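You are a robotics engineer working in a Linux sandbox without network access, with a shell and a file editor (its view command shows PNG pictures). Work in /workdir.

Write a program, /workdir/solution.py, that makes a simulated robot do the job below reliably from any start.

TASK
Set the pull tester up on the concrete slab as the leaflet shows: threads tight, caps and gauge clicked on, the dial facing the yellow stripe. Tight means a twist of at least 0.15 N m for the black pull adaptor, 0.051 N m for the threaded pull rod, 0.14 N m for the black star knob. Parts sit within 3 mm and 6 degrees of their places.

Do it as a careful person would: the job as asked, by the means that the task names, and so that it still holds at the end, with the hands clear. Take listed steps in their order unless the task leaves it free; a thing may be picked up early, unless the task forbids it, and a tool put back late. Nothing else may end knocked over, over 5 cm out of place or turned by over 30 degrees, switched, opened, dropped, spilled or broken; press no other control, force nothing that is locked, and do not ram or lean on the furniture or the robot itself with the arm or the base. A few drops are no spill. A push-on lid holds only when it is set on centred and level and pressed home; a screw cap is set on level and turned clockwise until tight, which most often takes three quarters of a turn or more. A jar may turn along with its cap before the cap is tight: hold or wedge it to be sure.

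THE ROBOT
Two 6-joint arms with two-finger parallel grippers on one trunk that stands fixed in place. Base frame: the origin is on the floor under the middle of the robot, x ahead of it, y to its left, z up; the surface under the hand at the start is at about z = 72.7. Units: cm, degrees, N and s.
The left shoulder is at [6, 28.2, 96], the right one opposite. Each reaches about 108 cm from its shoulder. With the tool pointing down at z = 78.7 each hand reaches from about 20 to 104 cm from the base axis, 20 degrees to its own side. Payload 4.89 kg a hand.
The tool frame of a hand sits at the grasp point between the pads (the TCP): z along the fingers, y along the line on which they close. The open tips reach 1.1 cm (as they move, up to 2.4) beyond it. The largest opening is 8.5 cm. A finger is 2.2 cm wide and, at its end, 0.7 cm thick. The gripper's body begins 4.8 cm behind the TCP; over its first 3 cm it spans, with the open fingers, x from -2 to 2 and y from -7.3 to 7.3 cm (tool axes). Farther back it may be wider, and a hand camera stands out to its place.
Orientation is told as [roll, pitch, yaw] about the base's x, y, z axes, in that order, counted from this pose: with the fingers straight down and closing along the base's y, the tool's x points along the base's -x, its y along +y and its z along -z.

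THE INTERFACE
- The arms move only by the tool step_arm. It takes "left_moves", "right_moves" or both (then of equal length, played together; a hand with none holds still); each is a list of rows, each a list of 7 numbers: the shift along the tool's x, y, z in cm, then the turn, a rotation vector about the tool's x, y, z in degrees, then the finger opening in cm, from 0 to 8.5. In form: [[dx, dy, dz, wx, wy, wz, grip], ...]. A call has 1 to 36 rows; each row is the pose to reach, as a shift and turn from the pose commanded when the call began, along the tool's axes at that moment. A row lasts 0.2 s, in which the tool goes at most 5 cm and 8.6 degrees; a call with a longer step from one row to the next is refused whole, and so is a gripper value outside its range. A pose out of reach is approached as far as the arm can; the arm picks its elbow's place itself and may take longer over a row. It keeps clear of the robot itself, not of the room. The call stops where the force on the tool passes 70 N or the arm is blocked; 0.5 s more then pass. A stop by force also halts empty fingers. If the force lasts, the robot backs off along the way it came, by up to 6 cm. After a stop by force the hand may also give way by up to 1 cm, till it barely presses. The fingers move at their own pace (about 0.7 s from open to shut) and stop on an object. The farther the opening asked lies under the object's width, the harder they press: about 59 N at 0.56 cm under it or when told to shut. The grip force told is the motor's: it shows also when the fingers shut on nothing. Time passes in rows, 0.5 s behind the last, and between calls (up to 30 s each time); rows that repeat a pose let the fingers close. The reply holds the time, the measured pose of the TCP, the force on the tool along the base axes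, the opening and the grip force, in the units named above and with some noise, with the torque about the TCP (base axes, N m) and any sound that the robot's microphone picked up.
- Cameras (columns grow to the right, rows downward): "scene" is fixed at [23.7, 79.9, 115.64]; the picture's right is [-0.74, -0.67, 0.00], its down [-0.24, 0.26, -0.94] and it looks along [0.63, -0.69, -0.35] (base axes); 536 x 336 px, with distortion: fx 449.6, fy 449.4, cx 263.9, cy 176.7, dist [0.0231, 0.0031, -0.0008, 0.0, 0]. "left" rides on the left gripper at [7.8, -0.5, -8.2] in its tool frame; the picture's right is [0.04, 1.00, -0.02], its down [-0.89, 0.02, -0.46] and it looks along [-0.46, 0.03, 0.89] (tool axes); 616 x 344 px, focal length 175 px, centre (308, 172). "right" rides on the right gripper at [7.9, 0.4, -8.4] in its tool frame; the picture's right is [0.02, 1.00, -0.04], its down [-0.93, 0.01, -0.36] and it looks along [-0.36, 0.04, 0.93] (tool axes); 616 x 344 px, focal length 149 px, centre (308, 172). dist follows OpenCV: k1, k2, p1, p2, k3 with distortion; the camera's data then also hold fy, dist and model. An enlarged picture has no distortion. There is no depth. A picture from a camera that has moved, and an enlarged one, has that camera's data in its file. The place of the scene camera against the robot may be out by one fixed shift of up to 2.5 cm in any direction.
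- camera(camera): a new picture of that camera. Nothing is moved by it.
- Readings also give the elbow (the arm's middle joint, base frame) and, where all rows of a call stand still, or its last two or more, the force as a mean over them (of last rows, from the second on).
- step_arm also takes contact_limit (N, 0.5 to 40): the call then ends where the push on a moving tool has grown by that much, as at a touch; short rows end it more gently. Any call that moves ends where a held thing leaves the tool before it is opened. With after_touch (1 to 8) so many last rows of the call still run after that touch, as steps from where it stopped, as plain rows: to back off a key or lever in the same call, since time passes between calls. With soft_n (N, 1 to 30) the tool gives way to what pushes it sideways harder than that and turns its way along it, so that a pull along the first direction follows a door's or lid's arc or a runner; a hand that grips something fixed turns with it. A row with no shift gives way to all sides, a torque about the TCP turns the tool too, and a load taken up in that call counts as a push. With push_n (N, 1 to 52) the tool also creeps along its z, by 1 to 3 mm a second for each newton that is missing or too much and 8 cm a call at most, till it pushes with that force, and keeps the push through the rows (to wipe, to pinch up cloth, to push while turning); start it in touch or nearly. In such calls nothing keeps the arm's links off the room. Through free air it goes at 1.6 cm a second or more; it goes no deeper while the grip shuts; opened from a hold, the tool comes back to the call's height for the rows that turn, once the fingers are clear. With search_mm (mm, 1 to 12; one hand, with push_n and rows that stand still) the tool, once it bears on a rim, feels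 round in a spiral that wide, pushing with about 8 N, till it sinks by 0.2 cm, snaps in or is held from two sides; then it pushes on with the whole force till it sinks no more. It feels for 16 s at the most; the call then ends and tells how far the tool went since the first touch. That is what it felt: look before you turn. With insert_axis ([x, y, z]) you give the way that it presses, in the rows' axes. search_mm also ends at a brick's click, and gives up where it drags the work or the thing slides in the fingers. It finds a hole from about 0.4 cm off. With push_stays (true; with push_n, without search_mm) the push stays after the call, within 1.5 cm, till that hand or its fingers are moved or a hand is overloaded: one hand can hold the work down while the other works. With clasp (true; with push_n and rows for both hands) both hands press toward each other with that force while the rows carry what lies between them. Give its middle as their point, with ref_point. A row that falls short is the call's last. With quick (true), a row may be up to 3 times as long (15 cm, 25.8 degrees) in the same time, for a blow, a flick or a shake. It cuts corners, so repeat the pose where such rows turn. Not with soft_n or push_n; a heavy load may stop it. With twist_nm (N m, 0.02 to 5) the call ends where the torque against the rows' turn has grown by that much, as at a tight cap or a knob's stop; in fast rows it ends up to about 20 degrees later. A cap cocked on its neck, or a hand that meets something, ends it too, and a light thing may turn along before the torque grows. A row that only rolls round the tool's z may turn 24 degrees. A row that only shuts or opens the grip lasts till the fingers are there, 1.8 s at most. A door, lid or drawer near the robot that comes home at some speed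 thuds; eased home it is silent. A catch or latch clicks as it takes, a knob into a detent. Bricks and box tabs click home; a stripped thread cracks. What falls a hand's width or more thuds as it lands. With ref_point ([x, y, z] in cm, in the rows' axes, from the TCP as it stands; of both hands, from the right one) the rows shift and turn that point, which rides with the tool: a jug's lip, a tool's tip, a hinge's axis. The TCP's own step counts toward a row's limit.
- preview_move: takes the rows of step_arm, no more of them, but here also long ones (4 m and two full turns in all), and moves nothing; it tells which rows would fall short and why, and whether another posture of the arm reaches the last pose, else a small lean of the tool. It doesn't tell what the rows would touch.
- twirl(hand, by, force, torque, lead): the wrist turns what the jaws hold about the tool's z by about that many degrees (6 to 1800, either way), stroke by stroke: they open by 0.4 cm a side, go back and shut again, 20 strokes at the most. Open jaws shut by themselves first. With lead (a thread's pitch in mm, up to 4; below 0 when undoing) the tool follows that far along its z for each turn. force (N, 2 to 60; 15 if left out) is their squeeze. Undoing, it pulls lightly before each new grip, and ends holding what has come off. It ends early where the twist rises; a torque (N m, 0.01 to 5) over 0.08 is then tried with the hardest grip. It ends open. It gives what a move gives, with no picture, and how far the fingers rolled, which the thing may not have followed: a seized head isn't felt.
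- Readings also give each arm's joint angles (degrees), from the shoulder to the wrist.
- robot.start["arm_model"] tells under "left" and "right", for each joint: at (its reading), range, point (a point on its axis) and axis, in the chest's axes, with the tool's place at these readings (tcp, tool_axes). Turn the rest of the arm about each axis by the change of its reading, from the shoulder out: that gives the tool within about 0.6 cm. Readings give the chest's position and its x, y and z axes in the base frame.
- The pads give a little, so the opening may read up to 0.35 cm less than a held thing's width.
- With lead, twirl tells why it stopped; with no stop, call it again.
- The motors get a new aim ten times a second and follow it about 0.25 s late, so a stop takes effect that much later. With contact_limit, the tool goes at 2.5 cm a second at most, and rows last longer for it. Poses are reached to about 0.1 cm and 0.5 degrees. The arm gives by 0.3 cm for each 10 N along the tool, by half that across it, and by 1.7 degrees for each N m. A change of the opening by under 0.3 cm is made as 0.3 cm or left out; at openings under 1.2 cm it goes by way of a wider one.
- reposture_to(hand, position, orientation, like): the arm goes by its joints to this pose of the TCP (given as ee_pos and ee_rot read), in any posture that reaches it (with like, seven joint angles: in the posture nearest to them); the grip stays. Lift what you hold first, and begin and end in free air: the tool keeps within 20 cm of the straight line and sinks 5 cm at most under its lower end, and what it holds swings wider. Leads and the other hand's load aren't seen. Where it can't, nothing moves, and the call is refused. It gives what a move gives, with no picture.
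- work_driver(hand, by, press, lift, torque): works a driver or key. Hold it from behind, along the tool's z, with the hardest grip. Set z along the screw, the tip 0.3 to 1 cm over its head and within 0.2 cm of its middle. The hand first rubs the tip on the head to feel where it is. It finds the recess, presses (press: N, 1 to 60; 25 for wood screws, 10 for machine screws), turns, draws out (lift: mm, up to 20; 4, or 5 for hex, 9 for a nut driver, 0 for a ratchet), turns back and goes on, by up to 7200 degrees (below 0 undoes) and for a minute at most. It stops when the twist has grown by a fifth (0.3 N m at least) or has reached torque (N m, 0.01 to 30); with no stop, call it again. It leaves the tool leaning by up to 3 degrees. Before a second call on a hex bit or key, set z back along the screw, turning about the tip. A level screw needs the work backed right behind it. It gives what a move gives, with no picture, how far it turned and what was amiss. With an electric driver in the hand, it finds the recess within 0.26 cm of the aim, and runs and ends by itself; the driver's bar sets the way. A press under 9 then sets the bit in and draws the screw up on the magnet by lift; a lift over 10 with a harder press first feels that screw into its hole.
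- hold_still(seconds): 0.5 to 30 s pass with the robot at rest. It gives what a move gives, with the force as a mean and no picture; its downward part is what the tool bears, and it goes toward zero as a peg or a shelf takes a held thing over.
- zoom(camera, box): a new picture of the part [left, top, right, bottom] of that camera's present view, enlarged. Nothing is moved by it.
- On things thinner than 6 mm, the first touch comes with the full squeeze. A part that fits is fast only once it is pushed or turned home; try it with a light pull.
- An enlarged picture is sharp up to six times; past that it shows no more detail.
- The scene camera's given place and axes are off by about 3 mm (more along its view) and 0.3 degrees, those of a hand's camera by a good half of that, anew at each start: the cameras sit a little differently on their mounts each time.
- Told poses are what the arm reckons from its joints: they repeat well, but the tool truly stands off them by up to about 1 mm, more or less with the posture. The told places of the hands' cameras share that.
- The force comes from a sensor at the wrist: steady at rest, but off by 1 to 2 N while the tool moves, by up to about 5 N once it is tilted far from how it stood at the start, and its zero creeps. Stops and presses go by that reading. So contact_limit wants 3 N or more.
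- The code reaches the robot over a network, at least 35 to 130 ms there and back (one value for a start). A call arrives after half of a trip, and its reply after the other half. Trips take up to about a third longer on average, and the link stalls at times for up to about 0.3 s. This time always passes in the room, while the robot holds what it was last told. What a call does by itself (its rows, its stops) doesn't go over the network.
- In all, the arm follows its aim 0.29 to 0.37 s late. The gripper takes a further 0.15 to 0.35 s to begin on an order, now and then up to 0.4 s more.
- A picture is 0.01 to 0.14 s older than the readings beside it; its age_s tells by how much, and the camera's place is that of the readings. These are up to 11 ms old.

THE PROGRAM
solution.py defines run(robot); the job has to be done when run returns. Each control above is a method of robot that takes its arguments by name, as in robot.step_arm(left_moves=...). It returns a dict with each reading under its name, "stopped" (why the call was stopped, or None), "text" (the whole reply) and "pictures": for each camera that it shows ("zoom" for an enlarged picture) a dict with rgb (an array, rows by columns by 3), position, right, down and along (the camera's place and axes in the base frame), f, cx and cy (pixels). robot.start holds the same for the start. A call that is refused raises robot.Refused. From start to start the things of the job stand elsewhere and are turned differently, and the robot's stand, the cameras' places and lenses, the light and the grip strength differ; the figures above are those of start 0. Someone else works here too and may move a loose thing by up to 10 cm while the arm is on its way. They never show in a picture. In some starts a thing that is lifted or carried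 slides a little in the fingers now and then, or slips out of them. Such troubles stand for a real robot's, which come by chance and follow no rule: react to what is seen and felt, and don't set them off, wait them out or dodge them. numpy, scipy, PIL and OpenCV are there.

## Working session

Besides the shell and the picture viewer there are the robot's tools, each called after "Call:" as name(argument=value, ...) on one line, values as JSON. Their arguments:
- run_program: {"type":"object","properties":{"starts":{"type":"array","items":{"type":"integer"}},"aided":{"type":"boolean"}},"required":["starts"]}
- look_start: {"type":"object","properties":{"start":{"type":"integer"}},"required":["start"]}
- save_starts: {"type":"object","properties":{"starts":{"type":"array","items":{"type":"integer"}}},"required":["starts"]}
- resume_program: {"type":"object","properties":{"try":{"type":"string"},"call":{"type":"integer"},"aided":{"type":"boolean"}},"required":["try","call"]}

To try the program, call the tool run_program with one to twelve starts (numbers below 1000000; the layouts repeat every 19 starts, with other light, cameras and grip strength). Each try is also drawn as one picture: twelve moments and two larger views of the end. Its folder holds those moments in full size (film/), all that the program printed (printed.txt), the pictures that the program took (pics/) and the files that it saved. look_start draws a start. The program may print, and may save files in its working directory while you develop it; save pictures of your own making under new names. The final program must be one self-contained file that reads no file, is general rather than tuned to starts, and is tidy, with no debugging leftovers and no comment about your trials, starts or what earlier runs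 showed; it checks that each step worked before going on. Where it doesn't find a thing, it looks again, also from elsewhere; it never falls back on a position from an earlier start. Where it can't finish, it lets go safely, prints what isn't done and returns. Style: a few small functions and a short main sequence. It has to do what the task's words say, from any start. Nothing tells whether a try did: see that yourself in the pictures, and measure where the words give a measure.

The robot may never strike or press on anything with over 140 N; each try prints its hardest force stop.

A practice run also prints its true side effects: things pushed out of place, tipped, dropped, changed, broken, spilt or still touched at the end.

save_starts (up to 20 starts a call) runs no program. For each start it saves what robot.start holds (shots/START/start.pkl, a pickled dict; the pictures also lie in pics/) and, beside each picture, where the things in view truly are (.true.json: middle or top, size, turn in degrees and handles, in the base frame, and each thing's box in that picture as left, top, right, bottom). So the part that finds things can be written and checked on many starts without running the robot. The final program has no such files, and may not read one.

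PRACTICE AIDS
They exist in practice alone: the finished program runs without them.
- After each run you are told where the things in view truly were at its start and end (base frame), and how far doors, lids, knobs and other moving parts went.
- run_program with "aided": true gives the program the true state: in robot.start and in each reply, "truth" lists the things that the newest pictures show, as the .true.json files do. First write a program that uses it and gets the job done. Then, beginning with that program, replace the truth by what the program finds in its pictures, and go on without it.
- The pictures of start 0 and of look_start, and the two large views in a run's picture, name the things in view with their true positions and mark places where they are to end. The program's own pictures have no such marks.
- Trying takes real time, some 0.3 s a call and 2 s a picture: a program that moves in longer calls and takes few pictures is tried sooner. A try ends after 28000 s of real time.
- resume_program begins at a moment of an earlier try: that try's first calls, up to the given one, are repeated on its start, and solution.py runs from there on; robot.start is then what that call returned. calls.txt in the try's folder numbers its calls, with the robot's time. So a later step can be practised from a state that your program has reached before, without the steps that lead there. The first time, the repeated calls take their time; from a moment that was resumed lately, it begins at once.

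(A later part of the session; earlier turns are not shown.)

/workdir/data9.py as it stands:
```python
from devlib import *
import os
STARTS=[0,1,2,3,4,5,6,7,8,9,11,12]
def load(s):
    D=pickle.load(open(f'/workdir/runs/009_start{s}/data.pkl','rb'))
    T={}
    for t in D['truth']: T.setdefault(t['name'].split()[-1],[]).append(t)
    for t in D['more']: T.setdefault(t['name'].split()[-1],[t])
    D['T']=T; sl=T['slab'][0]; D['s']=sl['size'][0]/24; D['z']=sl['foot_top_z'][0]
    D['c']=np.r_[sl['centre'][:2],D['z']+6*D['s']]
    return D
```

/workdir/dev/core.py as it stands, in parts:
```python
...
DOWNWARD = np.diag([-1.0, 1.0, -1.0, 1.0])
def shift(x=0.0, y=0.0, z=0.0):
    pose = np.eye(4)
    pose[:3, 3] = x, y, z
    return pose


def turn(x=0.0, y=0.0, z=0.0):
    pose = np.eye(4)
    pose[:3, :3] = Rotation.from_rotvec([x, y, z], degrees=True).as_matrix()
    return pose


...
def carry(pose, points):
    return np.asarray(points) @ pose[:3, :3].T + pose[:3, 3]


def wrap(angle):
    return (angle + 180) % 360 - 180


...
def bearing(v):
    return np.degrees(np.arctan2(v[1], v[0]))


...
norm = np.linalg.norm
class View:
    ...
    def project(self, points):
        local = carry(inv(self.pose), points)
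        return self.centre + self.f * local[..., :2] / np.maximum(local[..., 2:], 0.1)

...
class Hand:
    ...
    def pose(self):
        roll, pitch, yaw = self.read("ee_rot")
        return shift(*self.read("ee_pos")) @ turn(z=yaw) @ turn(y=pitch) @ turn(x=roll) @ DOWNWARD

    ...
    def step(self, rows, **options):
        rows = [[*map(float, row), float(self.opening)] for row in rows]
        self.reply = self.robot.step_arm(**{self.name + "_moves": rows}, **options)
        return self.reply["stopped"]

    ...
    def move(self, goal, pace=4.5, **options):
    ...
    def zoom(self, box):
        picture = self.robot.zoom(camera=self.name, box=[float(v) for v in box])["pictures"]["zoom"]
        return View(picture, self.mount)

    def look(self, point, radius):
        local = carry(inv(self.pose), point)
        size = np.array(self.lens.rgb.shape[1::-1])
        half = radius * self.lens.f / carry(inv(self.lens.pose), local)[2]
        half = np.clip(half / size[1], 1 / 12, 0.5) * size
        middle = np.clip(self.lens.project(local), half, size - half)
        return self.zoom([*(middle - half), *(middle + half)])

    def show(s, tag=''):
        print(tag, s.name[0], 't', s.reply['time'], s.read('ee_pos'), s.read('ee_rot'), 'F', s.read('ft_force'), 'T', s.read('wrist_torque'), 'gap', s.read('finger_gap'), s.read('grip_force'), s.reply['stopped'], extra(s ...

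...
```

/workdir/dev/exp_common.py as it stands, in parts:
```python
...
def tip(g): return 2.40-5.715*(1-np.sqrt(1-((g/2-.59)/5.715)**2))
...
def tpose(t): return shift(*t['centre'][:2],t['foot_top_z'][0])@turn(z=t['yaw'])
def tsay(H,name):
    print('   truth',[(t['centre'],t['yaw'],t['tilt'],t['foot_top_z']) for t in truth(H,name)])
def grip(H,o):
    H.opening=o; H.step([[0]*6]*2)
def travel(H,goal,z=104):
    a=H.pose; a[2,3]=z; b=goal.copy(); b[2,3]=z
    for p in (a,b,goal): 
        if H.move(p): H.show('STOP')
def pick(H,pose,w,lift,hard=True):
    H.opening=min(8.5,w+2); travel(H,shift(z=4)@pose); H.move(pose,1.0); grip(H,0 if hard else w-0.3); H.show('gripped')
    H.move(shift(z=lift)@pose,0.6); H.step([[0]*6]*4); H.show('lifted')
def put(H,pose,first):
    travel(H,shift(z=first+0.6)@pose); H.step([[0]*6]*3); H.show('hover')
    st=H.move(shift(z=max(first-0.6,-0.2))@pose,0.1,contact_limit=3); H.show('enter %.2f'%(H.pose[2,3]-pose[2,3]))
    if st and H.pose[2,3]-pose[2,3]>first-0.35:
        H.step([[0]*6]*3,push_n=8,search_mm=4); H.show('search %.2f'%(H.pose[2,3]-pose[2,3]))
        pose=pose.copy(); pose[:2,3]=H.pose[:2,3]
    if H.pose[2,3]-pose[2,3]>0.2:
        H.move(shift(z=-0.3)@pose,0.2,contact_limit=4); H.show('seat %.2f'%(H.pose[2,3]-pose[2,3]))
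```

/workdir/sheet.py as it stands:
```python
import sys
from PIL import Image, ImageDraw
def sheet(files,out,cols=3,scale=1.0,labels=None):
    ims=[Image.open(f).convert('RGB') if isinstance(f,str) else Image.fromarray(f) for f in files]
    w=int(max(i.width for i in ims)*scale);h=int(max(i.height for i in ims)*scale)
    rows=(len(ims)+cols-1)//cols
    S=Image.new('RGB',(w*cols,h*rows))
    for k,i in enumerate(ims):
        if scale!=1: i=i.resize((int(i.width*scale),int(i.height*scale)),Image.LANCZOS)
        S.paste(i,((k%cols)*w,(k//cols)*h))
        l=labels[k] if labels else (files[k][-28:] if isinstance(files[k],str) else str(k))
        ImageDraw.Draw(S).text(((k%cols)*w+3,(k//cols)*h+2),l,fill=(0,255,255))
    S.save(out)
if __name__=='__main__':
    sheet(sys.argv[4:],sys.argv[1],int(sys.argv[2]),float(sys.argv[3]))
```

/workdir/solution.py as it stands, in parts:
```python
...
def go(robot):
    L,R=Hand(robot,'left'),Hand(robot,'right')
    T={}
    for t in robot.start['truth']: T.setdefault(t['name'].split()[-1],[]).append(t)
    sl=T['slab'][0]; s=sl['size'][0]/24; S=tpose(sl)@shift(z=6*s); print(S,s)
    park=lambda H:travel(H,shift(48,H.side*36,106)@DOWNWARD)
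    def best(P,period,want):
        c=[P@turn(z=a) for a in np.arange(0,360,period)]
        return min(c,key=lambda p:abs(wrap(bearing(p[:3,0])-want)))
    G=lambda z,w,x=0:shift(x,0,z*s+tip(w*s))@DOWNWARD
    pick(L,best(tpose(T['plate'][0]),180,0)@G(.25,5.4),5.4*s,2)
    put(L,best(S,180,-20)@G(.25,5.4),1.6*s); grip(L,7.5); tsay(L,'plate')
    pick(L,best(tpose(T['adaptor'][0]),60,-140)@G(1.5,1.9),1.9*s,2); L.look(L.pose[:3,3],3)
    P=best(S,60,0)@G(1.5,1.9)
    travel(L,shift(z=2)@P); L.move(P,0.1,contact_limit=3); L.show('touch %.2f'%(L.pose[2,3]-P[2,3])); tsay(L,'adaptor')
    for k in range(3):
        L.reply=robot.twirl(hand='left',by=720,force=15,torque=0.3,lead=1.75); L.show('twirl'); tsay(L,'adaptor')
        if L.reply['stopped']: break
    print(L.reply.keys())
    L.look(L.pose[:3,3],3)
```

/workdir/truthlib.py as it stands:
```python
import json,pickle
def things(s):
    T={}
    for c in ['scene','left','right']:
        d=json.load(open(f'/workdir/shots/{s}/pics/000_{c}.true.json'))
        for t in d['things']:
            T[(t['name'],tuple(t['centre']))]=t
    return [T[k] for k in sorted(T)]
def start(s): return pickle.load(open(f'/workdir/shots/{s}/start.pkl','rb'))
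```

```bash
cd /workdir; cat runs/010_start2/log.txt; tail -5 runs/010_start2/calls.txt | cut -c1-200; ls runs/010_start2/*
```

```text
[[ 0.42  0.91  0.   67.4 ]
 [-0.91  0.42  0.   10.8 ]
 [ 0.    0.    1.   79.45]
 [ 0.    0.    0.    1.  ]] 1.075
gripped l t 9.5 [52.16 45.74 75.23] [ 0.  -0.3 70.6] F [0.2 0.1 0.2] T [ 0.13 -0.1   0.  ] gap 5.83 52.5 None []
lifted l t 12.5 [52.12 45.72 77.12] [ 0.1  0.2 71. ] F [ 0.   0.1 -3.7] T [-0.01  0.    0.  ] gap 5.83 51.9 None []
hover l t 22.0 [67.37 10.76 83.95] [ -0.3   0.  -64.9] F [ 0.5 -0.1 -3.2] T [0.   0.08 0.  ] gap 5.83 51.4 None []
enter 1.66 l t 24.8 [67.41 10.71 83.29] [  0.2  -0.1 -65. ] F [-0.1 -0.2 -2.4] T [-0.08  0.07 -0.01] gap 5.83 52.1 stopped in row 11 (left hand): the force on the tool changed by as much as was asked; the commanded pose now lies on the row's line, as far along as the tool got ["stopped in row 11 (left hand): the force on the tool changed by as much as was asked; the commanded pose now lies on the row's line, as far along as the tool got"]
search 0.04 l t 27.8 [67.44 10.65 81.67] [ -0.1  -0.1 -65.3] F [ 0.3  0.  -2.3] T [-0.02  0.01  0.01] gap 5.83 51.7 stopped in row 3 (left hand): it sank and bears again, or is held from two sides; the commanded pose is now the measured one ['the left tool went since the first touch: [0.04, -0.05, -1.58]', 'stopped in row 3 (left hand): it sank and bears again, or is held from two sides; the commanded pose is now the measured one']
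   truth [([67.5, 10.8, 80.1], 115.0, 0, [79.4, 80.7])]
gripped l t 39.5 [85.42 18.43 77.07] [   0.3    0.2 -157.8] F [0.2 0.2 0.4] T [-0.03  0.02  0.  ] gap 2.36 52.5 None []
lifted l t 42.5 [85.38 18.48 78.97] [  -0.2   -0.3 -158.3] F [ 0.1  0.2 -1.1] T [-0.02  0.02 -0.02] gap 2.36 53.4 None []
touch 1.18 l t 53.7 [67.39 10.79 84.63] [ 0.   0.1 -4.8] F [ 0.   0.4 -0.6] T [-0.05  0.01  0.01] gap 2.36 52.6 stopped in row 11 (left hand): the force on the tool changed by as much as was asked; the commanded pose now lies on the row's line, as far along as the tool got ["stopped in row 11 (left hand): the force on the tool changed by as much as was asked; the commanded pose now lies on the row's line, as far along as the tool got"]
   truth [([67.5, 10.8, 82.3], 175.0, 1, [80.5, 84.0])]
twirl l t 105.7 [67.32 10.75 84.31] [ 0.2 -0.2 -5.1] F [ 0.4  0.  -0.1] T [0.   0.06 0.01] gap 3.56 0.1 None ['fingers rolled: 720.0', 'strokes: 6']
   truth [([67.4, 10.8, 81.7], 176.0, 0, [80.0, 83.4])]
twirl l t 160.2 [67.32 10.75 83.86] [ 0.1 -0.1 -4.2] F [0.2 0.4 0.4] T [-0.05  0.03  0.01] gap 3.56 0.0 None ['fingers rolled: 720.0', 'strokes: 6']
   truth [([67.4, 10.8, 81.3], 176.0, 0, [79.6, 83.0])]
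twirl l t 189.0 [67.32 10.78 83.77] [  0.3  -0.4 -54.8] F [-0.1 -0.2  0.3] T [ 0.03 -0.02  0.  ] gap 3.56 0.0 the twist at the wrist rose to the torque asked for ['fingers rolled: 268.0', 'strokes: 4', 'stopped: the twist at the wrist rose to the torque asked for']
   truth [([67.4, 10.8, 81.2], -85.0, 0, [79.5, 82.9])]
dict_keys(['stopped', 'text', 'time', 'left_ee_pos', 'left_ee_rot', 'left_ft_force', 'left_mean force', 'left_wrist_torque', 'left_finger_gap', 'left_grip_force', 'left_joint angles', 'left_elbow', 'right_ee_pos', 'right_ee_rot', 'right_ft_force', 'right_mean force', 'right_wrist_torque', 'right_finger_gap', 'right_grip_force', 'right_joint angles', 'right_elbow', 'chest position', 'chest axes', 'fingers rolled', 'strokes', 'truth', 'pictures'])
26 53.7 s step_arm
27 105.7 s twirl
28 160.2 s twirl
29 189.0 s twirl
30 189.0 s zoom
runs/010_start2/calls.txt
runs/010_start2/film.png
runs/010_start2/log.txt
runs/010_start2/printed.txt
runs/010_start2/solution.py

runs/010_start2/film:
00_0s.png
01_6s.png
02_11s.png
03_19s.png
04_25s.png
05_31s.png
06_43s.png
07_49s.png
08_106s.png
09_160s.png
10_189s.png
11_189s.png

runs/010_start2/pics:
000_left.json
000_left.png
000_right.json
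000_right.png
000_scene.json
000_scene.png
029_zoom.json
029_zoom.png
041_zoom.json
041_zoom.png
```

```bash
cd /workdir && cat >> dev/exp_common.py <<'EOF'
def best(P,period,want):
    c=[P@turn(z=a) for a in np.arange(0,360,period)]
    return min(c,key=lambda p:abs(wrap(bearing(p[:3,0])-want)))
def setup(robot):
    global L,R,T,s,S,G
    L,R=Hand(robot,'left'),Hand(robot,'right')
    T={}
    for t in robot.start['truth']: T.setdefault(t['name'].split()[-1],[]).append(t)
    sl=T['slab'][0]; s=sl['size'][0]/24; S=tpose(sl)@shift(z=6*s)
    G=lambda z,w,x=0:shift(x,0,z*s+tip(w*s))@DOWNWARD
def park(H): travel(H,shift(48,H.side*36,106)@DOWNWARD)
def screw(H,name,torque,lead,by=1800):
    for k in range(3):
        H.reply=H.robot.twirl(hand=H.name,by=by,force=15,torque=torque,lead=lead); H.show('twirl'); tsay(H,name)
        if H.reply['stopped']: break
EOF
sed -i "s/s.reply\['stopped'\], extra(s.reply))/[e[:90] for e in extra(s.reply)])/" dev/core.py
cat > dev/exp.py <<'EOF'
def go(robot):
    setup(robot)
    park(L)
    pick(R,best(tpose(T['rod'][0]),1,-90)@G(9.5,1.2),1.2*s,2); R.look(R.pose[:3,3],3); tsay(R,'rod')
    P=best(S,1,30)@shift(z=2.1*s)@G(9.5,1.2)
    travel(R,shift(z=2)@P,106); R.move(P,0.1,contact_limit=3); R.show('touch %.2f'%(R.pose[2,3]-P[2,3])); tsay(R,'rod')
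    grip(R,3); R.step([[0]*6]*8); tsay(R,'rod')
    screw(R,'rod',0.12,1.9)
    for t,x in zip(T['leg'],(-6.8,6.8)):
        pick(R,best(tpose(t),1,-90)@G(4.8,2.2),2.2*s,2); R.look(R.pose[:3,3],3)
        put(R,best(S@shift(x*s),90,25)@shift(z=.1*s)@G(4.8,2.2),1.1*s); grip(R,3.5); tsay(R,'leg')
    park(R)
    pick(L,best(tpose(T['bridge'][0]),180,0)@G(.3,5.4,-3.2),5.4*s,2); L.look(L.pose[:3,3],6); tsay(L,'bridge')
    P=best(S,180,-20)@shift(z=6.9*s)@G(.3,5.4,-3.2)
    put(L,shift(z=3.2*s)@P,4.2*s); put(L,P,2.6*s) if 0 else None
    st=L.move(shift(z=2*s)@P,0.1,contact_limit=3); L.show('pins %.2f'%(L.pose[2,3]-P[2,3]))
    if st: L.step([[0]*6]*3,push_n=8,search_mm=4); L.show('search %.2f'%(L.pose[2,3]-P[2,3]))
    L.step([[0]*6]*10,push_n=8); L.show('push %.2f'%(L.pose[2,3]-P[2,3]))
    grip(L,7.5); tsay(L,'bridge'); park(L)
    for t,x in zip(T['cap'],(-6.8,6.8)):
        pick(R,best(tpose(t),1,0)@G(.3,2.2),2.2*s,2); R.look(R.pose[:3,3],3)
        P=best(S@shift(x*s),90,25)@shift(z=8.5*s)@G(.3,2.2)
        travel(R,shift(z=2)@P); R.move(P,0.1,contact_limit=3); R.show('touch %.2f'%(R.pose[2,3]-P[2,3])); tsay(R,'cap')
        for f in (8,16,30,45):
            R.step([[0]*6]*6,push_n=f); R.show('push %d %.2f'%(f,R.pose[2,3]-P[2,3])); tsay(R,'cap')
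        R.step([[0]*6]*6,push_n=2); R.show('ease %.2f'%(R.pose[2,3]-P[2,3]))
        grip(R,3.5); tsay(R,'cap')
    park(R)
    pick(L,tpose(T['cell'][0])@shift(y=2.6*s)@turn(z=-90)@G(1,4),4*s,2); L.look(L.pose[:3,3],6); tsay(L,'cell')
    put(L,S@shift(z=8.5*s)@turn(z=-90)@G(1,4),5.8*s); grip(L,6); tsay(L,'cell'); park(L)
    for t,z in zip((T['washer'][0],T['cage'][0],T['washer'][1]),(11.3,11.8,12.4)):
        pick(R,best(tpose(t),1,-90)@G(0.03,3.2),3.2*s,3); R.look(R.pose[:3,3],3)
        put(R,best(S,90,25)@shift(z=z*s)@G(0.03,3.2),(14.3-z)*s); grip(R,4.5); tsay(R,t['name'].split()[-1])
    pick(R,best(tpose(T['knob'][0]),60,0)@G(1.6,4.8),4.8*s,2); R.look(R.pose[:3,3],4)
    P=best(S,60,30)@shift(z=12.9*s)@G(1.6,4.8)
    travel(R,shift(z=2.5)@P,106); R.move(P,0.1,contact_limit=3); R.show('touch %.2f'%(R.pose[2,3]-P[2,3])); tsay(R,'knob')
    screw(R,'knob',0.3,1.9); tsay(R,'cell'); tsay(R,'rod')
    park(R)
EOF
cat dev/core.py dev/vis.py dev/exp_common.py dev/exp.py > solution.py
```

```text
(no output)
```

Call:
resume_program(try="010_start2", call=29, aided=true)

```text
start 2: the program ran to its end; ended at 774 s after 200 calls; force stops 0; side effects: pt race0 was dropped, not set down; picture: runs/011_start2/film.png
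truly, at the start (base frame, cm): tester foot plate middle [52.1, 45.7, 73.6], turned -109.0 degrees; red tester bridge middle [67.7, 37.9, 74.1], turned 71.0 degrees; blue load cell middle [77.0, 28.5, 74.5], turned 50.0 degrees; tester leg middle [74.5, -11.7, 79.8], turned 67.0 degrees; bearing washer middle [65.7, -19.0, 75.1], turned 104.0 degrees; tester leg middle [74.3, -17.6, 79.8], turned 172.0 degrees; bearing washer middle [65.5, -26.0, 75.1], turned 89.0 degrees; brass ball cage middle [65.9, -12.0, 75.1], turned -108.0 degrees; black pull adaptor middle [85.4, 18.5, 74.7], turned 22.0 degrees; threaded pull rod middle [74.2, -23.5, 81.3], turned 48.0 degrees; black star knob middle [54.3, -40.2, 74.7], turned -145.0 degrees; load gauge middle [69.9, -40.1, 74.2], turned -61.0 degrees; black leg cap middle [47.6, -24.5, 73.9], turned 123.0 degrees; black leg cap middle [57.2, -16.5, 74.9], turned -173.0 degrees; tester parts board middle [65.1, -21.1, 74.4], turned -92.0 degrees; concrete test slab middle [67.4, 10.8, 77.1], turned -65.0 degrees
truly, at the end (base frame, cm): tester foot plate middle [67.4, 10.8, 80.1], turned 115.0 degrees; red tester bridge middle [67.4, 10.8, 88.1], turned -65.0 degrees; blue load cell middle [65.0, 9.7, 90.2], turned -65.0 degrees; tester leg middle [64.2, 17.4, 84.6], turned 174.0 degrees; bearing washer middle [61.7, -9.0, 74.2], turned -5.0 degrees; tester leg middle [70.5, 4.1, 84.6], turned -73.0 degrees; bearing washer middle [65.8, 10.7, 93.3], turned -132.0 degrees; brass ball cage middle [65.8, -7.8, 74.3], turned 118.0 degrees; black pull adaptor middle [67.4, 10.8, 81.2], turned -85.0 degrees; threaded pull rod middle [67.4, 10.8, 88.3], turned -174.0 degrees; black star knob middle [47.6, -44.9, 74.7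], turned 36.0 degrees; load gauge middle [69.9, -40.1, 74.2], turned -61.0 degrees; black leg cap middle [64.2, 17.4, 89.6], turned 148.0 degrees; black leg cap middle [70.5, 4.1, 89.6], turned -148.0 degrees; tester parts board middle [65.2, -19.9, 74.4], turned -93.0 degrees; concrete test slab middle [67.4, 10.8, 77.1], turned -65.0 degrees
```

```bash
cd /workdir; cat runs/011*/log.txt | cut -c1-260
```

```text
gripped r t 203.7 [ 74.12 -23.51  87.31] [  0.1   0.  -90. ] F [-0.7  0.  -0.1] T [ 0.   -0.08  0.01] gap 1.28 52.8 []
lifted r t 206.8 [ 74.23 -23.48  89.31] [  0.1   0.  -90. ] F [-0.2 -0.3 -1.9] T [ 0.05 -0.02 -0.02] gap 1.28 52.7 []
   truth [([74.3, -23.5, 83.3], 48.0, 0, [76.7, 89.8])]
touch 1.37 r t 215.8 [67.41 10.82 95.69] [-0.3  0.1 29.7] F [-2.8 -1.2 -0.2] T [0.08 0.   0.02] gap 1.24 53.1 ['stopped in row 8 (right hand): the force on the tool changed by as much as was asked; the ']
   truth [([67.5, 10.8, 89.4], 173.0, 0, [82.9, 96.0])]
   truth [([67.4, 10.8, 89.4], 173.0, 0, [82.9, 95.9])]
twirl r t 285.8 [67.4  10.8  95.21] [  -0.3   -0.9 -120.4] F [-0.7 -0.6 -0.3] T [ 0.08 -0.08  0.  ] gap 1.96 0.1 ['fingers rolled: 1050.0', 'strokes: 7']
   truth [([67.4, 10.8, 88.9], -157.0, 0, [82.3, 95.4])]
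twirl r t 350.0 [67.47 10.89 94.83] [  -0.3   -0.6 -120.5] F [-0.5  0.1 -0.3] T [-0.01 -0.07  0.  ] gap 1.96 0.0 ['fingers rolled: 900.0', 'strokes: 6']
   truth [([67.4, 10.8, 88.4], 23.0, 0, [81.8, 94.9])]
twirl r t 385.4 [67.39 10.82 94.73] [-0.2  1.6 17.2] F [-0.5  0.1 -0.5] T [-0.01 -0.06  0.  ] gap 1.96 0.1 ['fingers rolled: 212.0', 'strokes: 4', 'stopped: the twist at the wrist rose to the torque asked for']
   truth [([67.4, 10.8, 88.3], -174.0, 0, [81.7, 94.8])]
gripped r t 395.2 [ 74.5  -11.74  82.15] [  0.    0.1 -90. ] F [-0.9 -0.8  0.1] T [ 0.07 -0.09  0.01] gap 2.36 52.2 []
lifted r t 398.2 [ 74.44 -11.69  84.21] [  0.    0.1 -90. ] F [-0.3 -0.5 -3.2] T [ 0.08 -0.05 -0.02] gap 2.36 52.9 []
hover r t 406.6 [64.27 17.45 88.9 ] [ 0.2  0.2 25.2] F [-0.6 -0.2 -2.7] T [ 0.03 -0.07  0.  ] gap 2.36 52.8 []
enter 0.58 r t 410.0 [64.31 17.42 87.67] [-0.2 -0.1 25.2] F [-0.8 -0.4 -2.6] T [ 0.06 -0.09  0.01] gap 2.36 53.0 []
seat -0.06 r t 411.9 [64.33 17.41 87.03] [-0.1  0.1 25.2] F [-0.7  0.1 -2. ] T [-0.01 -0.05  0.  ] gap 2.36 53.0 ['stopped in row 5 (right hand): the force on the tool changed by as much as was asked; the ']
   truth [([64.3, 17.4, 84.6], 175.0, 0, [79.6, 89.7]), ([74.3, -17.6, 79.8], 172.0, 0, [74.7, 84.8])]
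gripped r t 423.6 [ 74.22 -17.63  82.2 ] [ -0.1  -0.3 -89.8] F [-0.2 -0.1  0.2] T [ 0.04 -0.04  0.  ] gap 2.32 52.5 []
lifted r t 426.7 [ 74.32 -17.62  84.22] [ -0.2   0.1 -90.3] F [-0.3  0.  -3.4] T [ 0.   -0.03 -0.01] gap 2.32 52.2 []
hover r t 435.0 [70.47  4.23 88.82] [-0.2  0.  24.8] F [-0.5 -0.3 -2.6] T [ 0.05 -0.08  0.02] gap 2.32 53.1 []
enter 0.61 r t 438.1 [70.56  4.18 87.7 ] [ 0.3 -0.1 25.3] F [-0.7  0.1 -2.6] T [ 0.   -0.09  0.  ] gap 2.32 53.1 []
seat -0.07 r t 440.2 [70.47  4.13 87.02] [-0.2 -0.1 25.3] F [ 0.5  0.6 -2.2] T [ 0.04 -0.13  0.  ] gap 2.32 52.6 ['stopped in row 5 (right hand): the force on the tool changed by as much as was asked; the ']
   truth [([64.3, 17.4, 84.6], 174.0, 0, [79.6, 89.7]), ([70.5, 4.1, 84.6], -73.0, 0, [79.6, 89.7])]
gripped l t 457.3 [66.63 34.87 75.16] [ 0.1  0.2 71. ] F [-1.2  0.1  0.5] T [ 0.03 -0.15  0.07] gap 5.83 51.5 []
lifted l t 460.3 [66.66 34.89 77.26] [ 0.  -0.1 70.9] F [ 0.6  0.2 -6.9] T [-0.23  0.17 -0.01] gap 5.83 52.1 []
   truth [([67.7, 38.0, 76.2], 71.0, 0, [75.0, 77.4])]
hover l t 469.1 [65.99 13.7  97.64] [ -0.4   0.2 -65. ] F [ 0.4  0.1 -6.5] T [0.2  0.14 0.02] gap 5.83 52.0 []
enter 3.94 l t 472.3 [66.07 13.7  96.48] [  0.1   0.  -65. ] F [ 0.3  0.3 -6.9] T [0.15 0.14 0.02] gap 5.83 51.9 []
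seat -0.28 l t 478.1 [66.06 13.7  92.26] [  0.1   0.  -65. ] F [ 0.1  0.3 -6.7] T [0.16 0.09 0.01] gap 5.83 52.1 []
pins 2.69 l t 480.3 [66.02 13.7  91.79] [  0.   -0.4 -65. ] F [ 0.3  0.3 -5.1] T [0.03 0.08 0.  ] gap 5.83 52.3 ['stopped in row 8 (left hand): the force on the tool changed by as much as was asked; the c']
search 0.08 l t 485.4 [66.02 13.58 89.18] [ -0.2   0.5 -65. ] F [-0.3  0.5 -3. ] T [0.42 0.14 0.02] gap 5.83 52.4 ['the left tool went since the first touch: [-0.02, -0.13, -2.48]', 'stopped in row 3 (left hand): it sank and bears again, or is held from two si
push 0.08 l t 488.1 [66.05 13.56 89.18] [ -0.1   0.5 -65. ] F [ 0.5 -0.6  0.8] T [0.35 0.09 0.01] gap 5.83 51.7 []
   truth [([67.4, 10.8, 88.1], -65.0, 0, [87.0, 89.2])]
gripped r t 503.9 [ 47.67 -24.49  75.7 ] [ 0.1  0.  -0.1] F [-0.7 -0.3 -0.1] T [ 0.04 -0.08  0.01] gap 2.36 52.7 []
lifted r t 506.9 [ 47.62 -24.5   77.64] [ 0.1  0.  -0.1] F [-0.4 -0.3 -1.1] T [ 0.05 -0.04 -0.01] gap 2.36 52.1 []
touch 0.79 r t 516.9 [64.4  17.4  92.07] [ 0.   0.1 25. ] F [-0.6 -0.1 -1. ] T [ 0.01 -0.07  0.  ] gap 2.36 53.3 ['stopped in row 16 (right hand): the force on the tool changed by as much as was asked; the']
   truth [([64.3, 17.3, 90.3], 148.0, 0, [89.4, 91.2]), ([57.2, -16.5, 74.9], -173.0, 0, [74.0, 75.8])]
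push 8 0.23 r t 518.8 [64.4  17.43 91.51] [ 0.  -0.1 25. ] F [-0.9 -1.   9.1] T [0.02 0.04 0.01] gap 2.36 52.7 []
   truth [([64.3, 17.4, 89.8], 148.0, 0, [88.8, 90.7]), ([57.2, -16.5, 74.9], -173.0, 0, [74.0, 75.8])]
push 16 0.23 r t 520.8 [64.39 17.45 91.51] [ 0.1 -0.3 25. ] F [ 0.  -0.4 15.5] T [-0.03  0.04  0.  ] gap 2.36 53.2 []
   truth [([64.3, 17.4, 89.8], 148.0, 0, [88.8, 90.7]), ([57.2, -16.5, 74.9], -173.0, 0, [74.0, 75.8])]
push 30 0.22 r t 522.7 [64.41 17.46 91.5 ] [ 0.2 -0.5 25. ] F [-2.4 -0.6 30.1] T [-0.07  0.08  0.  ] gap 2.36 52.2 []
   truth [([64.3, 17.4, 89.7], 148.0, 0, [88.8, 90.7]), ([57.2, -16.5, 74.9], -173.0, 0, [74.0, 75.8])]
push 45 0.12 r t 524.6 [64.41 17.46 91.4 ] [-0.1 -0.7 25. ] F [-3.7 -3.6 44.4] T [-0.13  0.23  0.  ] gap 2.36 52.6 ['heard: snap']
   truth [([64.3, 17.4, 89.6], 148.0, 0, [88.7, 90.6]), ([57.2, -16.5, 74.9], -173.0, 0, [74.0, 75.8])]
ease 0.13 r t 526.5 [64.37 17.43 91.41] [-0.1 -0.4 25.1] F [1.7 0.3 2.1] T [ 0.16 -0.12  0.04] gap 2.36 53.1 []
   truth [([64.2, 17.4, 89.6], 148.0, 0, [88.7, 90.6]), ([57.2, -16.5, 74.9], -173.0, 0, [74.0, 75.8])]
gripped r t 537.0 [ 57.24 -16.52  76.72] [-0.1  0.   0.1] F [-0.3  0.  -0.2] T [ 0.   -0.05  0.  ] gap 2.36 53.0 []
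lifted r t 540.0 [ 57.23 -16.53  78.65] [-0.1  0.   0.1] F [ 0.  -0.4 -0.8] T [ 0.07  0.   -0.01] gap 2.36 52.6 []
touch 0.95 r t 548.8 [70.54  4.13 92.23] [ 0.   0.  24.9] F [0.3 0.4 0.6] T [ 0.01 -0.06  0.  ] gap 2.36 52.7 ['stopped in row 14 (right hand): the force on the tool changed by as much as was asked; the']
   truth [([64.2, 17.4, 89.6], 148.0, 0, [88.7, 90.6]), ([70.5, 4.1, 90.4], -149.0, 0, [89.5, 91.3])]
push 8 0.32 r t 550.8 [70.57  4.18 91.6 ] [-0.1 -0.1 24.9] F [-1.5 -0.8  8.9] T [ 0.01 -0.02  0.02] gap 2.36 52.6 []
   truth [([64.2, 17.4, 89.6], 148.0, 0, [88.7, 90.6]), ([70.5, 4.1, 89.8], -149.0, 0, [88.8, 90.7])]
push 16 0.32 r t 552.7 [70.57  4.19 91.6 ] [-0.1 -0.3 24.9] F [-0.6 -0.7 16. ] T [0.01 0.02 0.01] gap 2.36 53.0 []
   truth [([64.2, 17.4, 89.6], 148.0, 0, [88.7, 90.6]), ([70.5, 4.2, 89.8], -149.0, 0, [88.8, 90.7])]
push 30 0.31 r t 554.6 [70.61  4.21 91.59] [ 0.  -0.5 24.9] F [-3.5 -0.8 28.9] T [-0.01  0.14  0.  ] gap 2.36 52.8 []
   truth [([64.2, 17.4, 89.6], 148.0, 0, [88.7, 90.6]), ([70.6, 4.2, 89.7], -149.0, 0, [88.8, 90.7])]
push 45 0.19 r t 556.5 [70.66  4.22 91.47] [ 0.  -0.7 24.9] F [-5.2 -1.6 43.7] T [-0.08  0.15  0.02] gap 2.36 52.4 ['heard: snap']
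   truth [([64.3, 17.4, 89.6], 149.0, 0, [88.7, 90.6]), ([70.6, 4.2, 89.6], -148.0, 0, [88.7, 90.6])]
ease 0.20 r t 558.4 [70.57  4.18 91.48] [-0.1 -0.4 24.8] F [1.2 0.2 2.6] T [ 0.12 -0.27 -0.02] gap 2.36 52.7 []
   truth [([64.3, 17.4, 89.6], 148.0, 0, [88.7, 90.6]), ([70.5, 4.1, 89.6], -148.0, 0, [88.7, 90.6])]
gripped l t 575.6 [74.91 30.3  76.21] [  0.   -0.1 -40.1] F [-0.2  0.3  0.2] T [-0.07  0.    0.  ] gap 4.32 52.4 []
lifted l t 579.6 [74.89 30.3  78.31] [  0.    0.1 -39.6] F [-0.1  0.4 -4.5] T [-0.03  0.04  0.  ] gap 4.32 52.1 []
   truth [([77.1, 28.6, 76.6], 50.0, 0, [75.1, 78.2])]
hover l t 587.7 [67.31 10.86 98.67] [   0.1    0.  -155.1] F [-0.2  0.4 -4. ] T [-0.03 -0.06  0.01] gap 4.32 51.5 []
enter 5.57 l t 590.9 [67.42 10.76 97.42] [   0.1    0.  -155.1] F [-0.2  0.5 -3.8] T [-0.04 -0.07  0.02] gap 4.32 52.0 []
seat 0.08 l t 598.4 [67.46 10.8  91.93] [  -0.4    0.1 -155.1] F [ 0.1  0.  -2.6] T [-0.04  0.02  0.02] gap 4.32 52.7 ['stopped in row 10 (left hand): the force on the tool changed by as much as was asked; the ']
   truth [([65.0, 9.7, 90.2], -65.0, 0, [88.7, 91.7])]
gripped r t 617.1 [ 65.71 -18.94  77.1 ] [  0.   -0.1 -89.9] F [-0.4 -0.1 -0.4] T [ 0.01 -0.05  0.01] gap 3.31 51.8 []
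lifted r t 620.5 [ 65.68 -19.06  80.13] [  0.   -0.1 -89.9] F [-0.5 -0.2 -1.4] T [ 0.03 -0.06 -0.01] gap 3.31 51.4 []
STOP r t 624.2 [ 66.4   -7.74 104.03] [ -0.2   0.1 -46.1] F [-0.3 -0.1 -0.8] T [ 0.03 -0.03  0.01] gap 0.0 13.3 ['heard: thud', 'stopped in row 6 (right hand): the held thing left the tool; the commanded pose is now the']
hover r t 628.1 [67.36 10.82 97.79] [-0.1 -0.2 24.7] F [-0.4  0.  -0.7] T [-0.01 -0.04  0.  ] gap 0.0 42.5 []
enter 3.20 r t 630.6 [67.4  10.83 97.12] [-0.1 -0.2 25.2] F [0.1 0.  0.6] T [0.   0.02 0.  ] gap 0.0 43.0 ['stopped in row 10 (right hand): the force on the tool changed by as much as was asked; the']
search 3.23 r t 647.9 [67.1  11.17 97.15] [-0.2  0.2 25.2] F [-2.7 -5.4  7.7] T [-0.02 -0.03 -0.01] gap 0.0 42.8 ['the right tool went since the first touch: [-0.3, 0.34, 0.0]']
seat 3.21 r t 649.2 [67.18 11.26 97.13] [-0.3  0.2 25.2] F [-0.6 -0.7  0.1] T [ 0.04 -0.07  0.  ] gap 0.0 42.3 ['stopped in row 3 (right hand): the force on the tool changed by as much as was asked; the ']
   truth [([61.3, -9.7, 74.2], -2.0, 0, [74.0, 74.5]), ([65.5, -26.0, 75.1], 89.0, 0, [74.8, 75.4])]
gripped r t 662.0 [ 65.83 -12.06  77.24] [ -0.1   0.  -89.9] F [-2.7 -0.3  0.7] T [ 0.08 -0.25  0.  ] gap 1.12 52.3 []
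lifted r t 665.2 [ 65.93 -11.95  80.03] [  0.    0.  -90.2] F [-0.6 -0.3 -6.3] T [0.22 0.01 0.  ] gap 1.12 53.1 []
STOP r t 666.5 [ 65.99 -11.88  91.86] [  0.3  -0.3 -90.3] F [-0.1 -0.4 -0.9] T [ 0.05 -0.01 -0.01] gap 0.0 43.1 ['stopped in row 4 (right hand): the held thing left the tool; the commanded pose is now the']
hover r t 672.6 [67.4  10.81 97.72] [ 0.   0.1 25.1] F [-0.4 -0.2 -0.6] T [ 0.04 -0.05  0.01] gap 0.0 42.6 []
enter 2.69 r t 675.1 [67.39 10.79 97.14] [ 0.1  0.1 25.1] F [-0.4  0.2  0.6] T [ 0.03 -0.04  0.01] gap 0.0 43.0 ['stopped in row 10 (right hand): the force on the tool changed by as much as was asked; the']
search 2.67 r t 692.4 [67.33 10.43 97.12] [ 0.  -0.4 25. ] F [5.2 0.6 7.4] T [ 0.05 -0.07 -0.02] gap 0.0 43.1 ['the right tool went since the first touch: [-0.08, -0.36, 0.0]']
seat 2.70 r t 693.5 [67.26 10.45 97.15] [ 0.  -0.1 25. ] F [0.3 0.5 0.3] T [-0.04 -0.01 -0.01] gap 0.0 42.5 ['stopped in row 3 (right hand): the force on the tool changed by as much as was asked; the ']
   truth [([65.8, -7.8, 74.3], 118.0, 180, [74.0, 74.6])]
gripped r t 706.1 [ 65.46 -26.03  77.05] [  0.   -0.5 -89.6] F [ 0.  -0.1 -0.2] T [0.02 0.02 0.  ] gap 3.28 52.3 []
lifted r t 709.5 [ 65.49 -26.04  80.08] [ -0.2  -0.1 -90.1] F [ 0.  -0.6 -1.2] T [ 0.09  0.02 -0.01] gap 3.28 52.1 []
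hover r t 717.6 [67.45 10.81 97.74] [ 0.   0.1 24.9] F [-0.4 -0.2 -0.7] T [ 0.04 -0.06  0.01] gap 3.28 52.3 []
enter 1.97 r t 720.2 [67.39 10.78 97.07] [ 0.   0.1 24.9] F [0.3 0.5 0.4] T [-0.05  0.02  0.01] gap 3.28 52.1 ['stopped in row 10 (right hand): the force on the tool changed by as much as was asked; the']
search 1.95 r t 737.5 [67.43 10.92 97.05] [ 0.1 -0.2 24.3] F [-1.4 -1.9  6.8] T [ 0.03 -0.02  0.  ] gap 3.28 51.9 ['the right tool went since the first touch: [0.04, 0.13, -0.01]']
seat 1.95 r t 738.7 [67.44 10.93 97.05] [ 0.1 -0.3 24.7] F [-0.1 -0.5  0.9] T [ 0.06 -0.01 -0.01] gap 3.28 51.2 ['stopped in row 3 (right hand): the force on the tool changed by as much as was asked; the ']
   truth [([61.7, -9.0, 74.2], -5.0, 0, [74.0, 74.5]), ([65.8, 10.7, 93.3], -132.0, 64, [91.3, 95.3])]
gripped r t 750.3 [ 54.3  -40.21  76.8 ] [  0.2   0.  -25.1] F [-0.7 -0.3 -0.2] T [ 0.03 -0.07  0.01] gap 5.11 51.8 []
lifted r t 753.3 [ 54.27 -40.21  78.79] [  0.1   0.  -25.2] F [-0.3 -0.1 -1.9] T [ 0.02 -0.03 -0.02] gap 5.11 51.7 []
STOP r t 755.5 [ 54.28 -40.17 106.02] [  0.    0.  -25.2] F [-0.8 -0.4 -0.8] T [ 0.04 -0.11 -0.03] gap 4.03 0.2 ['heard: thud', 'stopped in row 7 (right hand): the held thing left the tool; the commanded pose is now the']
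touch 0.05 r t 766.4 [67.4  10.77 97.13] [-0.1 -0.2 54.9] F [-0.5  0.   0.5] T [ 0.   -0.07  0.01] gap 0.0 40.0 []
   truth [([47.6, -44.9, 74.7], 36.0, 180, [73.0, 76.4])]
twirl r t 768.6 [67.4  10.77 97.13] [-0.1 -0.2 54.9] F [-0.7 -0.2  0.3] T [ 0.04 -0.09  0.01] gap 0.0 40.0 ['fingers rolled: 0.0', 'strokes: 0', 'stopped: the jaws are shut, and hold nothing']
   truth [([47.6, -44.9, 74.7], 36.0, 180, [73.0, 76.4])]
   truth [([65.0, 9.7, 90.2], -65.0, 0, [88.7, 91.7])]
   truth [([67.4, 10.8, 88.3], -174.0, 0, [81.7, 94.8])]
```

```bash
cd /workdir && ls runs/011_start2/pics | grep png | tr '\n' ' '; python3 sheet.py v1.jpg 3 0.7 $(ls runs/011_start2/pics/*zoom.png | tail -12)
```

```text
042_left.png 043_right.png 055_zoom.png 076_zoom.png 092_zoom.png 112_zoom.png 136_zoom.png 155_zoom.png 177_zoom.png 197_zoom.png 215_zoom.png 232_zoom.png 249_zoom.png 
```

View /workdir/v1.jpg

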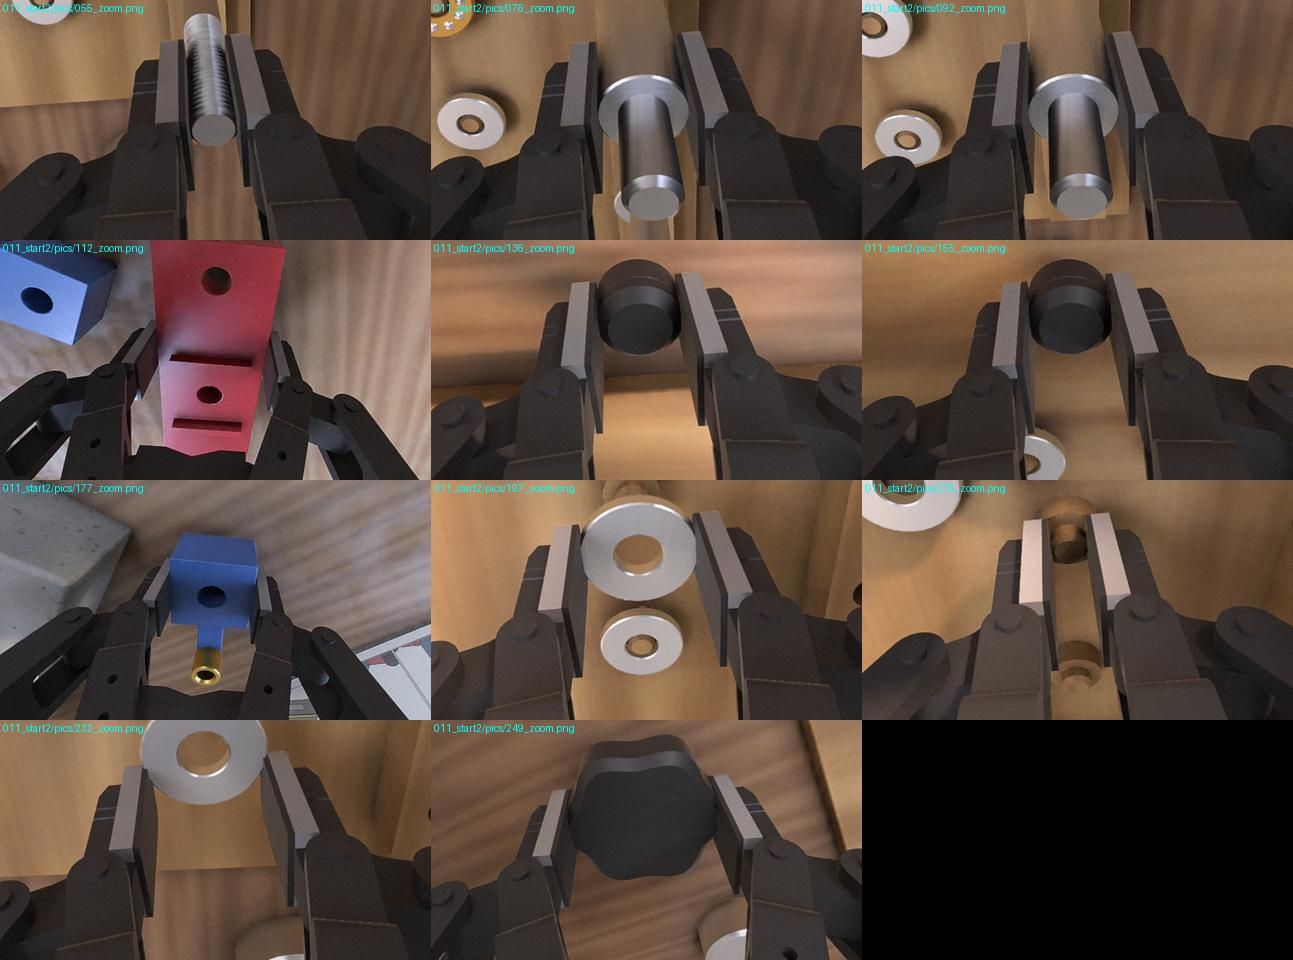

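```bash
cd /workdir
cat > dev/exp.py <<'EOF'
def go(robot):
    setup(robot)
    for c in ('left','right'):
        robot.camera(camera=c)
    park(L); park(R); robot.camera(camera='right'); R.step([[0]*6])
    for t in R.reply['truth']: T.setdefault(t['name'].split()[-1],[t])
    sc=View(robot.start['pictures']['scene'])
    def shot(H,r=4,d=2):
        H.step([[0]*6]*3)
        p=carry(H.pose,[0,0,d]); u=sc.project(p); h=max(28,r*sc.f/norm(p-sc.pose[:3,3]))
        robot.zoom(camera='scene',box=[float(v) for v in (u[0]-h*1.6,u[1]-h,u[0]+h*1.6,u[1]+h)])
    for H,n,z,w,per,r,d in ((R,'knob',2.4,4.8,60,3,3),(R,'gauge',1,5,180,4,2),(R,'cap',.9,2.2,1,2,2),(R,'leg',4.8,2.2,1,4,4),(R,'rod',9.5,1.2,1,3,10),(L,'adaptor',2.2,1.9,60,3,3),(L,'cell',2,4,360,5,3)):
        P=tpose(T[n][0])
        if n=='cell': P=P@shift(y=2.6*s)@turn(z=-90)
        if n=='gauge': P=P@turn(z=90)@shift(-1.15*s)
        if n=='adaptor': P=P@turn(z=30)
        pick(H,best(P,per,-90 if n in('leg','rod','adaptor') else 0)@G(z,w),w*s,2)
        A=shift(50,H.side*6+4,104)
        travel(H,A@turn(z=110 if n not in('cell',) else 20)@DOWNWARD); shot(H,r,d)
        H.move(A@turn(z=110)@turn(y=-65)@DOWNWARD if H is R else A@turn(z=80)@turn(y=-40)@DOWNWARD); H.show(); shot(H,r,d)
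        H.move(A@turn(z=0)@DOWNWARD)
        put(H,best(P,per,-90 if n in('leg','rod','adaptor') else 0)@G(z,w),1.2 if n in('leg','rod') else 0.5); grip(H,w*s+1.5); park(H)
EOF
cat dev/core.py dev/vis.py dev/exp_common.py dev/exp.py > solution.py; python3 -c "
from truthlib import *
import numpy as np
for s in range(19):
    T={t['name'].split()[-1]:t for t in things(s)}
    k=T['slab']['size'][0]/24
    if 'leaflet' in T: t=T['leaflet']; print(s,round(k,3),np.round(np.array(t['size'])/k,1),t['yaw'],t['tilt'],t['centre'],t['foot_top_z'])
"; python3 -c "
from data9 import *
for s in STARTS:
    D=load(s); t=D['T'].get('leaflet',[None])[0]
    if t: print(s,round(D['s'],3),np.round(np.array(t['size'])/D['s'],1),t['yaw'],t['tilt'],t['centre'],t['foot_top_z'])
"
```

```text
11 0.942 [46.2 21.2 29.2] -91.0 0 [71.9, 32.7, 86.4] [72.7, 100.1]
12 1.062 [38.8 17.8 24.6] -93.0 0 [79.1, 9.0, 85.3] [72.3, 98.4]
17 0.929 [46.6 21.3 29.4] -85.0 0 [88.8, 23.1, 85.9] [72.3, 99.6]
0 1.025 [39.8 18.2 25.2] -84.0 0 [108.8, 36.9, 85.6] [72.7, 98.5]
1 0.954 [41.4 19.  26.1] -88.0 0 [78.1, 13.2, 85.1] [72.6, 97.6]
2 1.075 [36.5 16.7 23.1] -89.0 0 [99.8, 26.4, 85.4] [73.0, 97.8]
3 0.938 [47.  21.5 29.8] -91.0 0 [93.0, 18.8, 86.5] [72.5, 100.4]
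4 1.05 [43.  19.7 27.2] -86.0 0 [95.9, 32.1, 87.7] [73.4, 102.0]
5 0.929 [48.5 22.3 30.7] -88.0 0 [97.0, 28.2, 87.4] [73.1, 101.7]
6 1.071 [38.1 17.5 24.1] -85.0 0 [93.1, 25.8, 86.6] [73.7, 99.4]
7 1.008 [42.2 19.3 26.7] -93.0 0 [89.9, 35.3, 85.9] [72.5, 99.4]
8 0.971 [45.2 20.8 28.6] -89.0 0 [108.4, 11.8, 86.9] [73.0, 100.8]
9 1.079 [39.4 18.1 24.9] -94.0 0 [115.0, 9.8, 86.0] [72.6, 99.5]
11 0.942 [46.2 21.2 29.2] -91.0 0 [71.9, 32.7, 86.4] [72.7, 100.1]
12 1.062 [38.8 17.8 24.6] -93.0 0 [79.1, 9.0, 85.3] [72.3, 98.4]
```

Call:
run_program(starts=[3], aided=true)

```text
start 3: the program ran to its end; ended at 392 s after 198 calls; force stops 0; side effects: none; picture: runs/012_start3/film.png
truly, at the start (base frame, cm): tester foot plate middle [45.8, 26.5, 73.1], turned -93.0 degrees; red tester bridge middle [61.8, 41.0, 73.5], turned 144.0 degrees; blue load cell middle [64.0, 30.7, 73.9], turned -127.0 degrees; tester leg middle [67.3, -18.9, 78.4], turned -106.0 degrees; bearing washer middle [60.0, -17.2, 74.4], turned 69.0 degrees; tester leg middle [65.9, -23.8, 78.4], turned -106.0 degrees; bearing washer middle [56.6, -28.9, 74.4], turned -106.0 degrees; brass ball cage middle [58.3, -23.1, 74.4], turned 64.0 degrees; black pull adaptor middle [77.0, 0.7, 74.0], turned 160.0 degrees; threaded pull rod middle [64.5, -28.8, 79.7], turned -129.0 degrees; black star knob middle [45.3, -22.3, 74.0], turned -47.0 degrees; load gauge middle [79.1, -16.0, 73.6], turned -46.0 degrees; black leg cap middle [48.9, 0.5, 73.3], turned 85.0 degrees; black leg cap middle [40.7, -2.2, 73.3], turned 15.0 degrees; concrete test slab middle [59.4, 8.1, 76.1], turned -55.0 degrees; tester parts board middle [57.3, -24.7, 73.8], turned -106.0 degrees
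truly, at the end (base frame, cm): tester foot plate middle [45.8, 26.5, 73.1], turned -93.0 degrees; red tester bridge middle [61.8, 41.0, 73.5], turned 144.0 degrees; blue load cell middle [64.0, 30.6, 73.9], turned -127.0 degrees; tester leg middle [67.3, -18.9, 78.4], turned -103.0 degrees; bearing washer middle [60.0, -17.4, 74.4], turned 70.0 degrees; tester leg middle [66.0, -23.9, 78.4], turned -106.0 degrees; bearing washer middle [56.8, -29.1, 74.4], turned -106.0 degrees; brass ball cage middle [58.4, -23.2, 74.4], turned 65.0 degrees; black pull adaptor middle [77.0, 0.7, 74.0], turned 160.0 degrees; threaded pull rod middle [64.6, -28.9, 79.7], turned -126.0 degrees; black star knob middle [45.3, -22.2, 74.0], turned -47.0 degrees; load gauge middle [79.2, -16.0, 73.6], turned -46.0 degrees; black leg cap middle [48.9, 0.5, 73.3], turned 78.0 degrees; black leg cap middle [40.7, -2.2, 73.3], turned 15.0 degrees; tester parts board middle [57.5, -24.9, 73.8], turned -105.0 degrees; concrete test slab middle [59.4, 8.1, 76.1], turned -55.0 degrees
```

```bash
cd /workdir; grep -E "STOP|search|reach" runs/012*/log.txt | cut -c1-220;  python3 sheet.py v1.jpg 4 0.7 $(ls runs/012_start3/pics/*zoom.png)
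```

```text
search 0.57 r t 64.1 [ 45.33 -22.18  77.47] [ 0.   0.2 12.8] F [-0.5 -2.2  8.1] T [-0.2   0.2   0.04] gap 4.44 88.6 ['the right tool went since the first touch: [0.0, 0.09, 0.0]']
search 0.09 l t 383.0 [65.96 29.17 76.72] [ -0.1   0.2 142.8] F [-2.5  0.4  7.2] T [-0.13  0.01  0.  ] gap 3.72 90.3 ['the left tool went since the first touch: [-0.03, -0.06, -0.36]']
```

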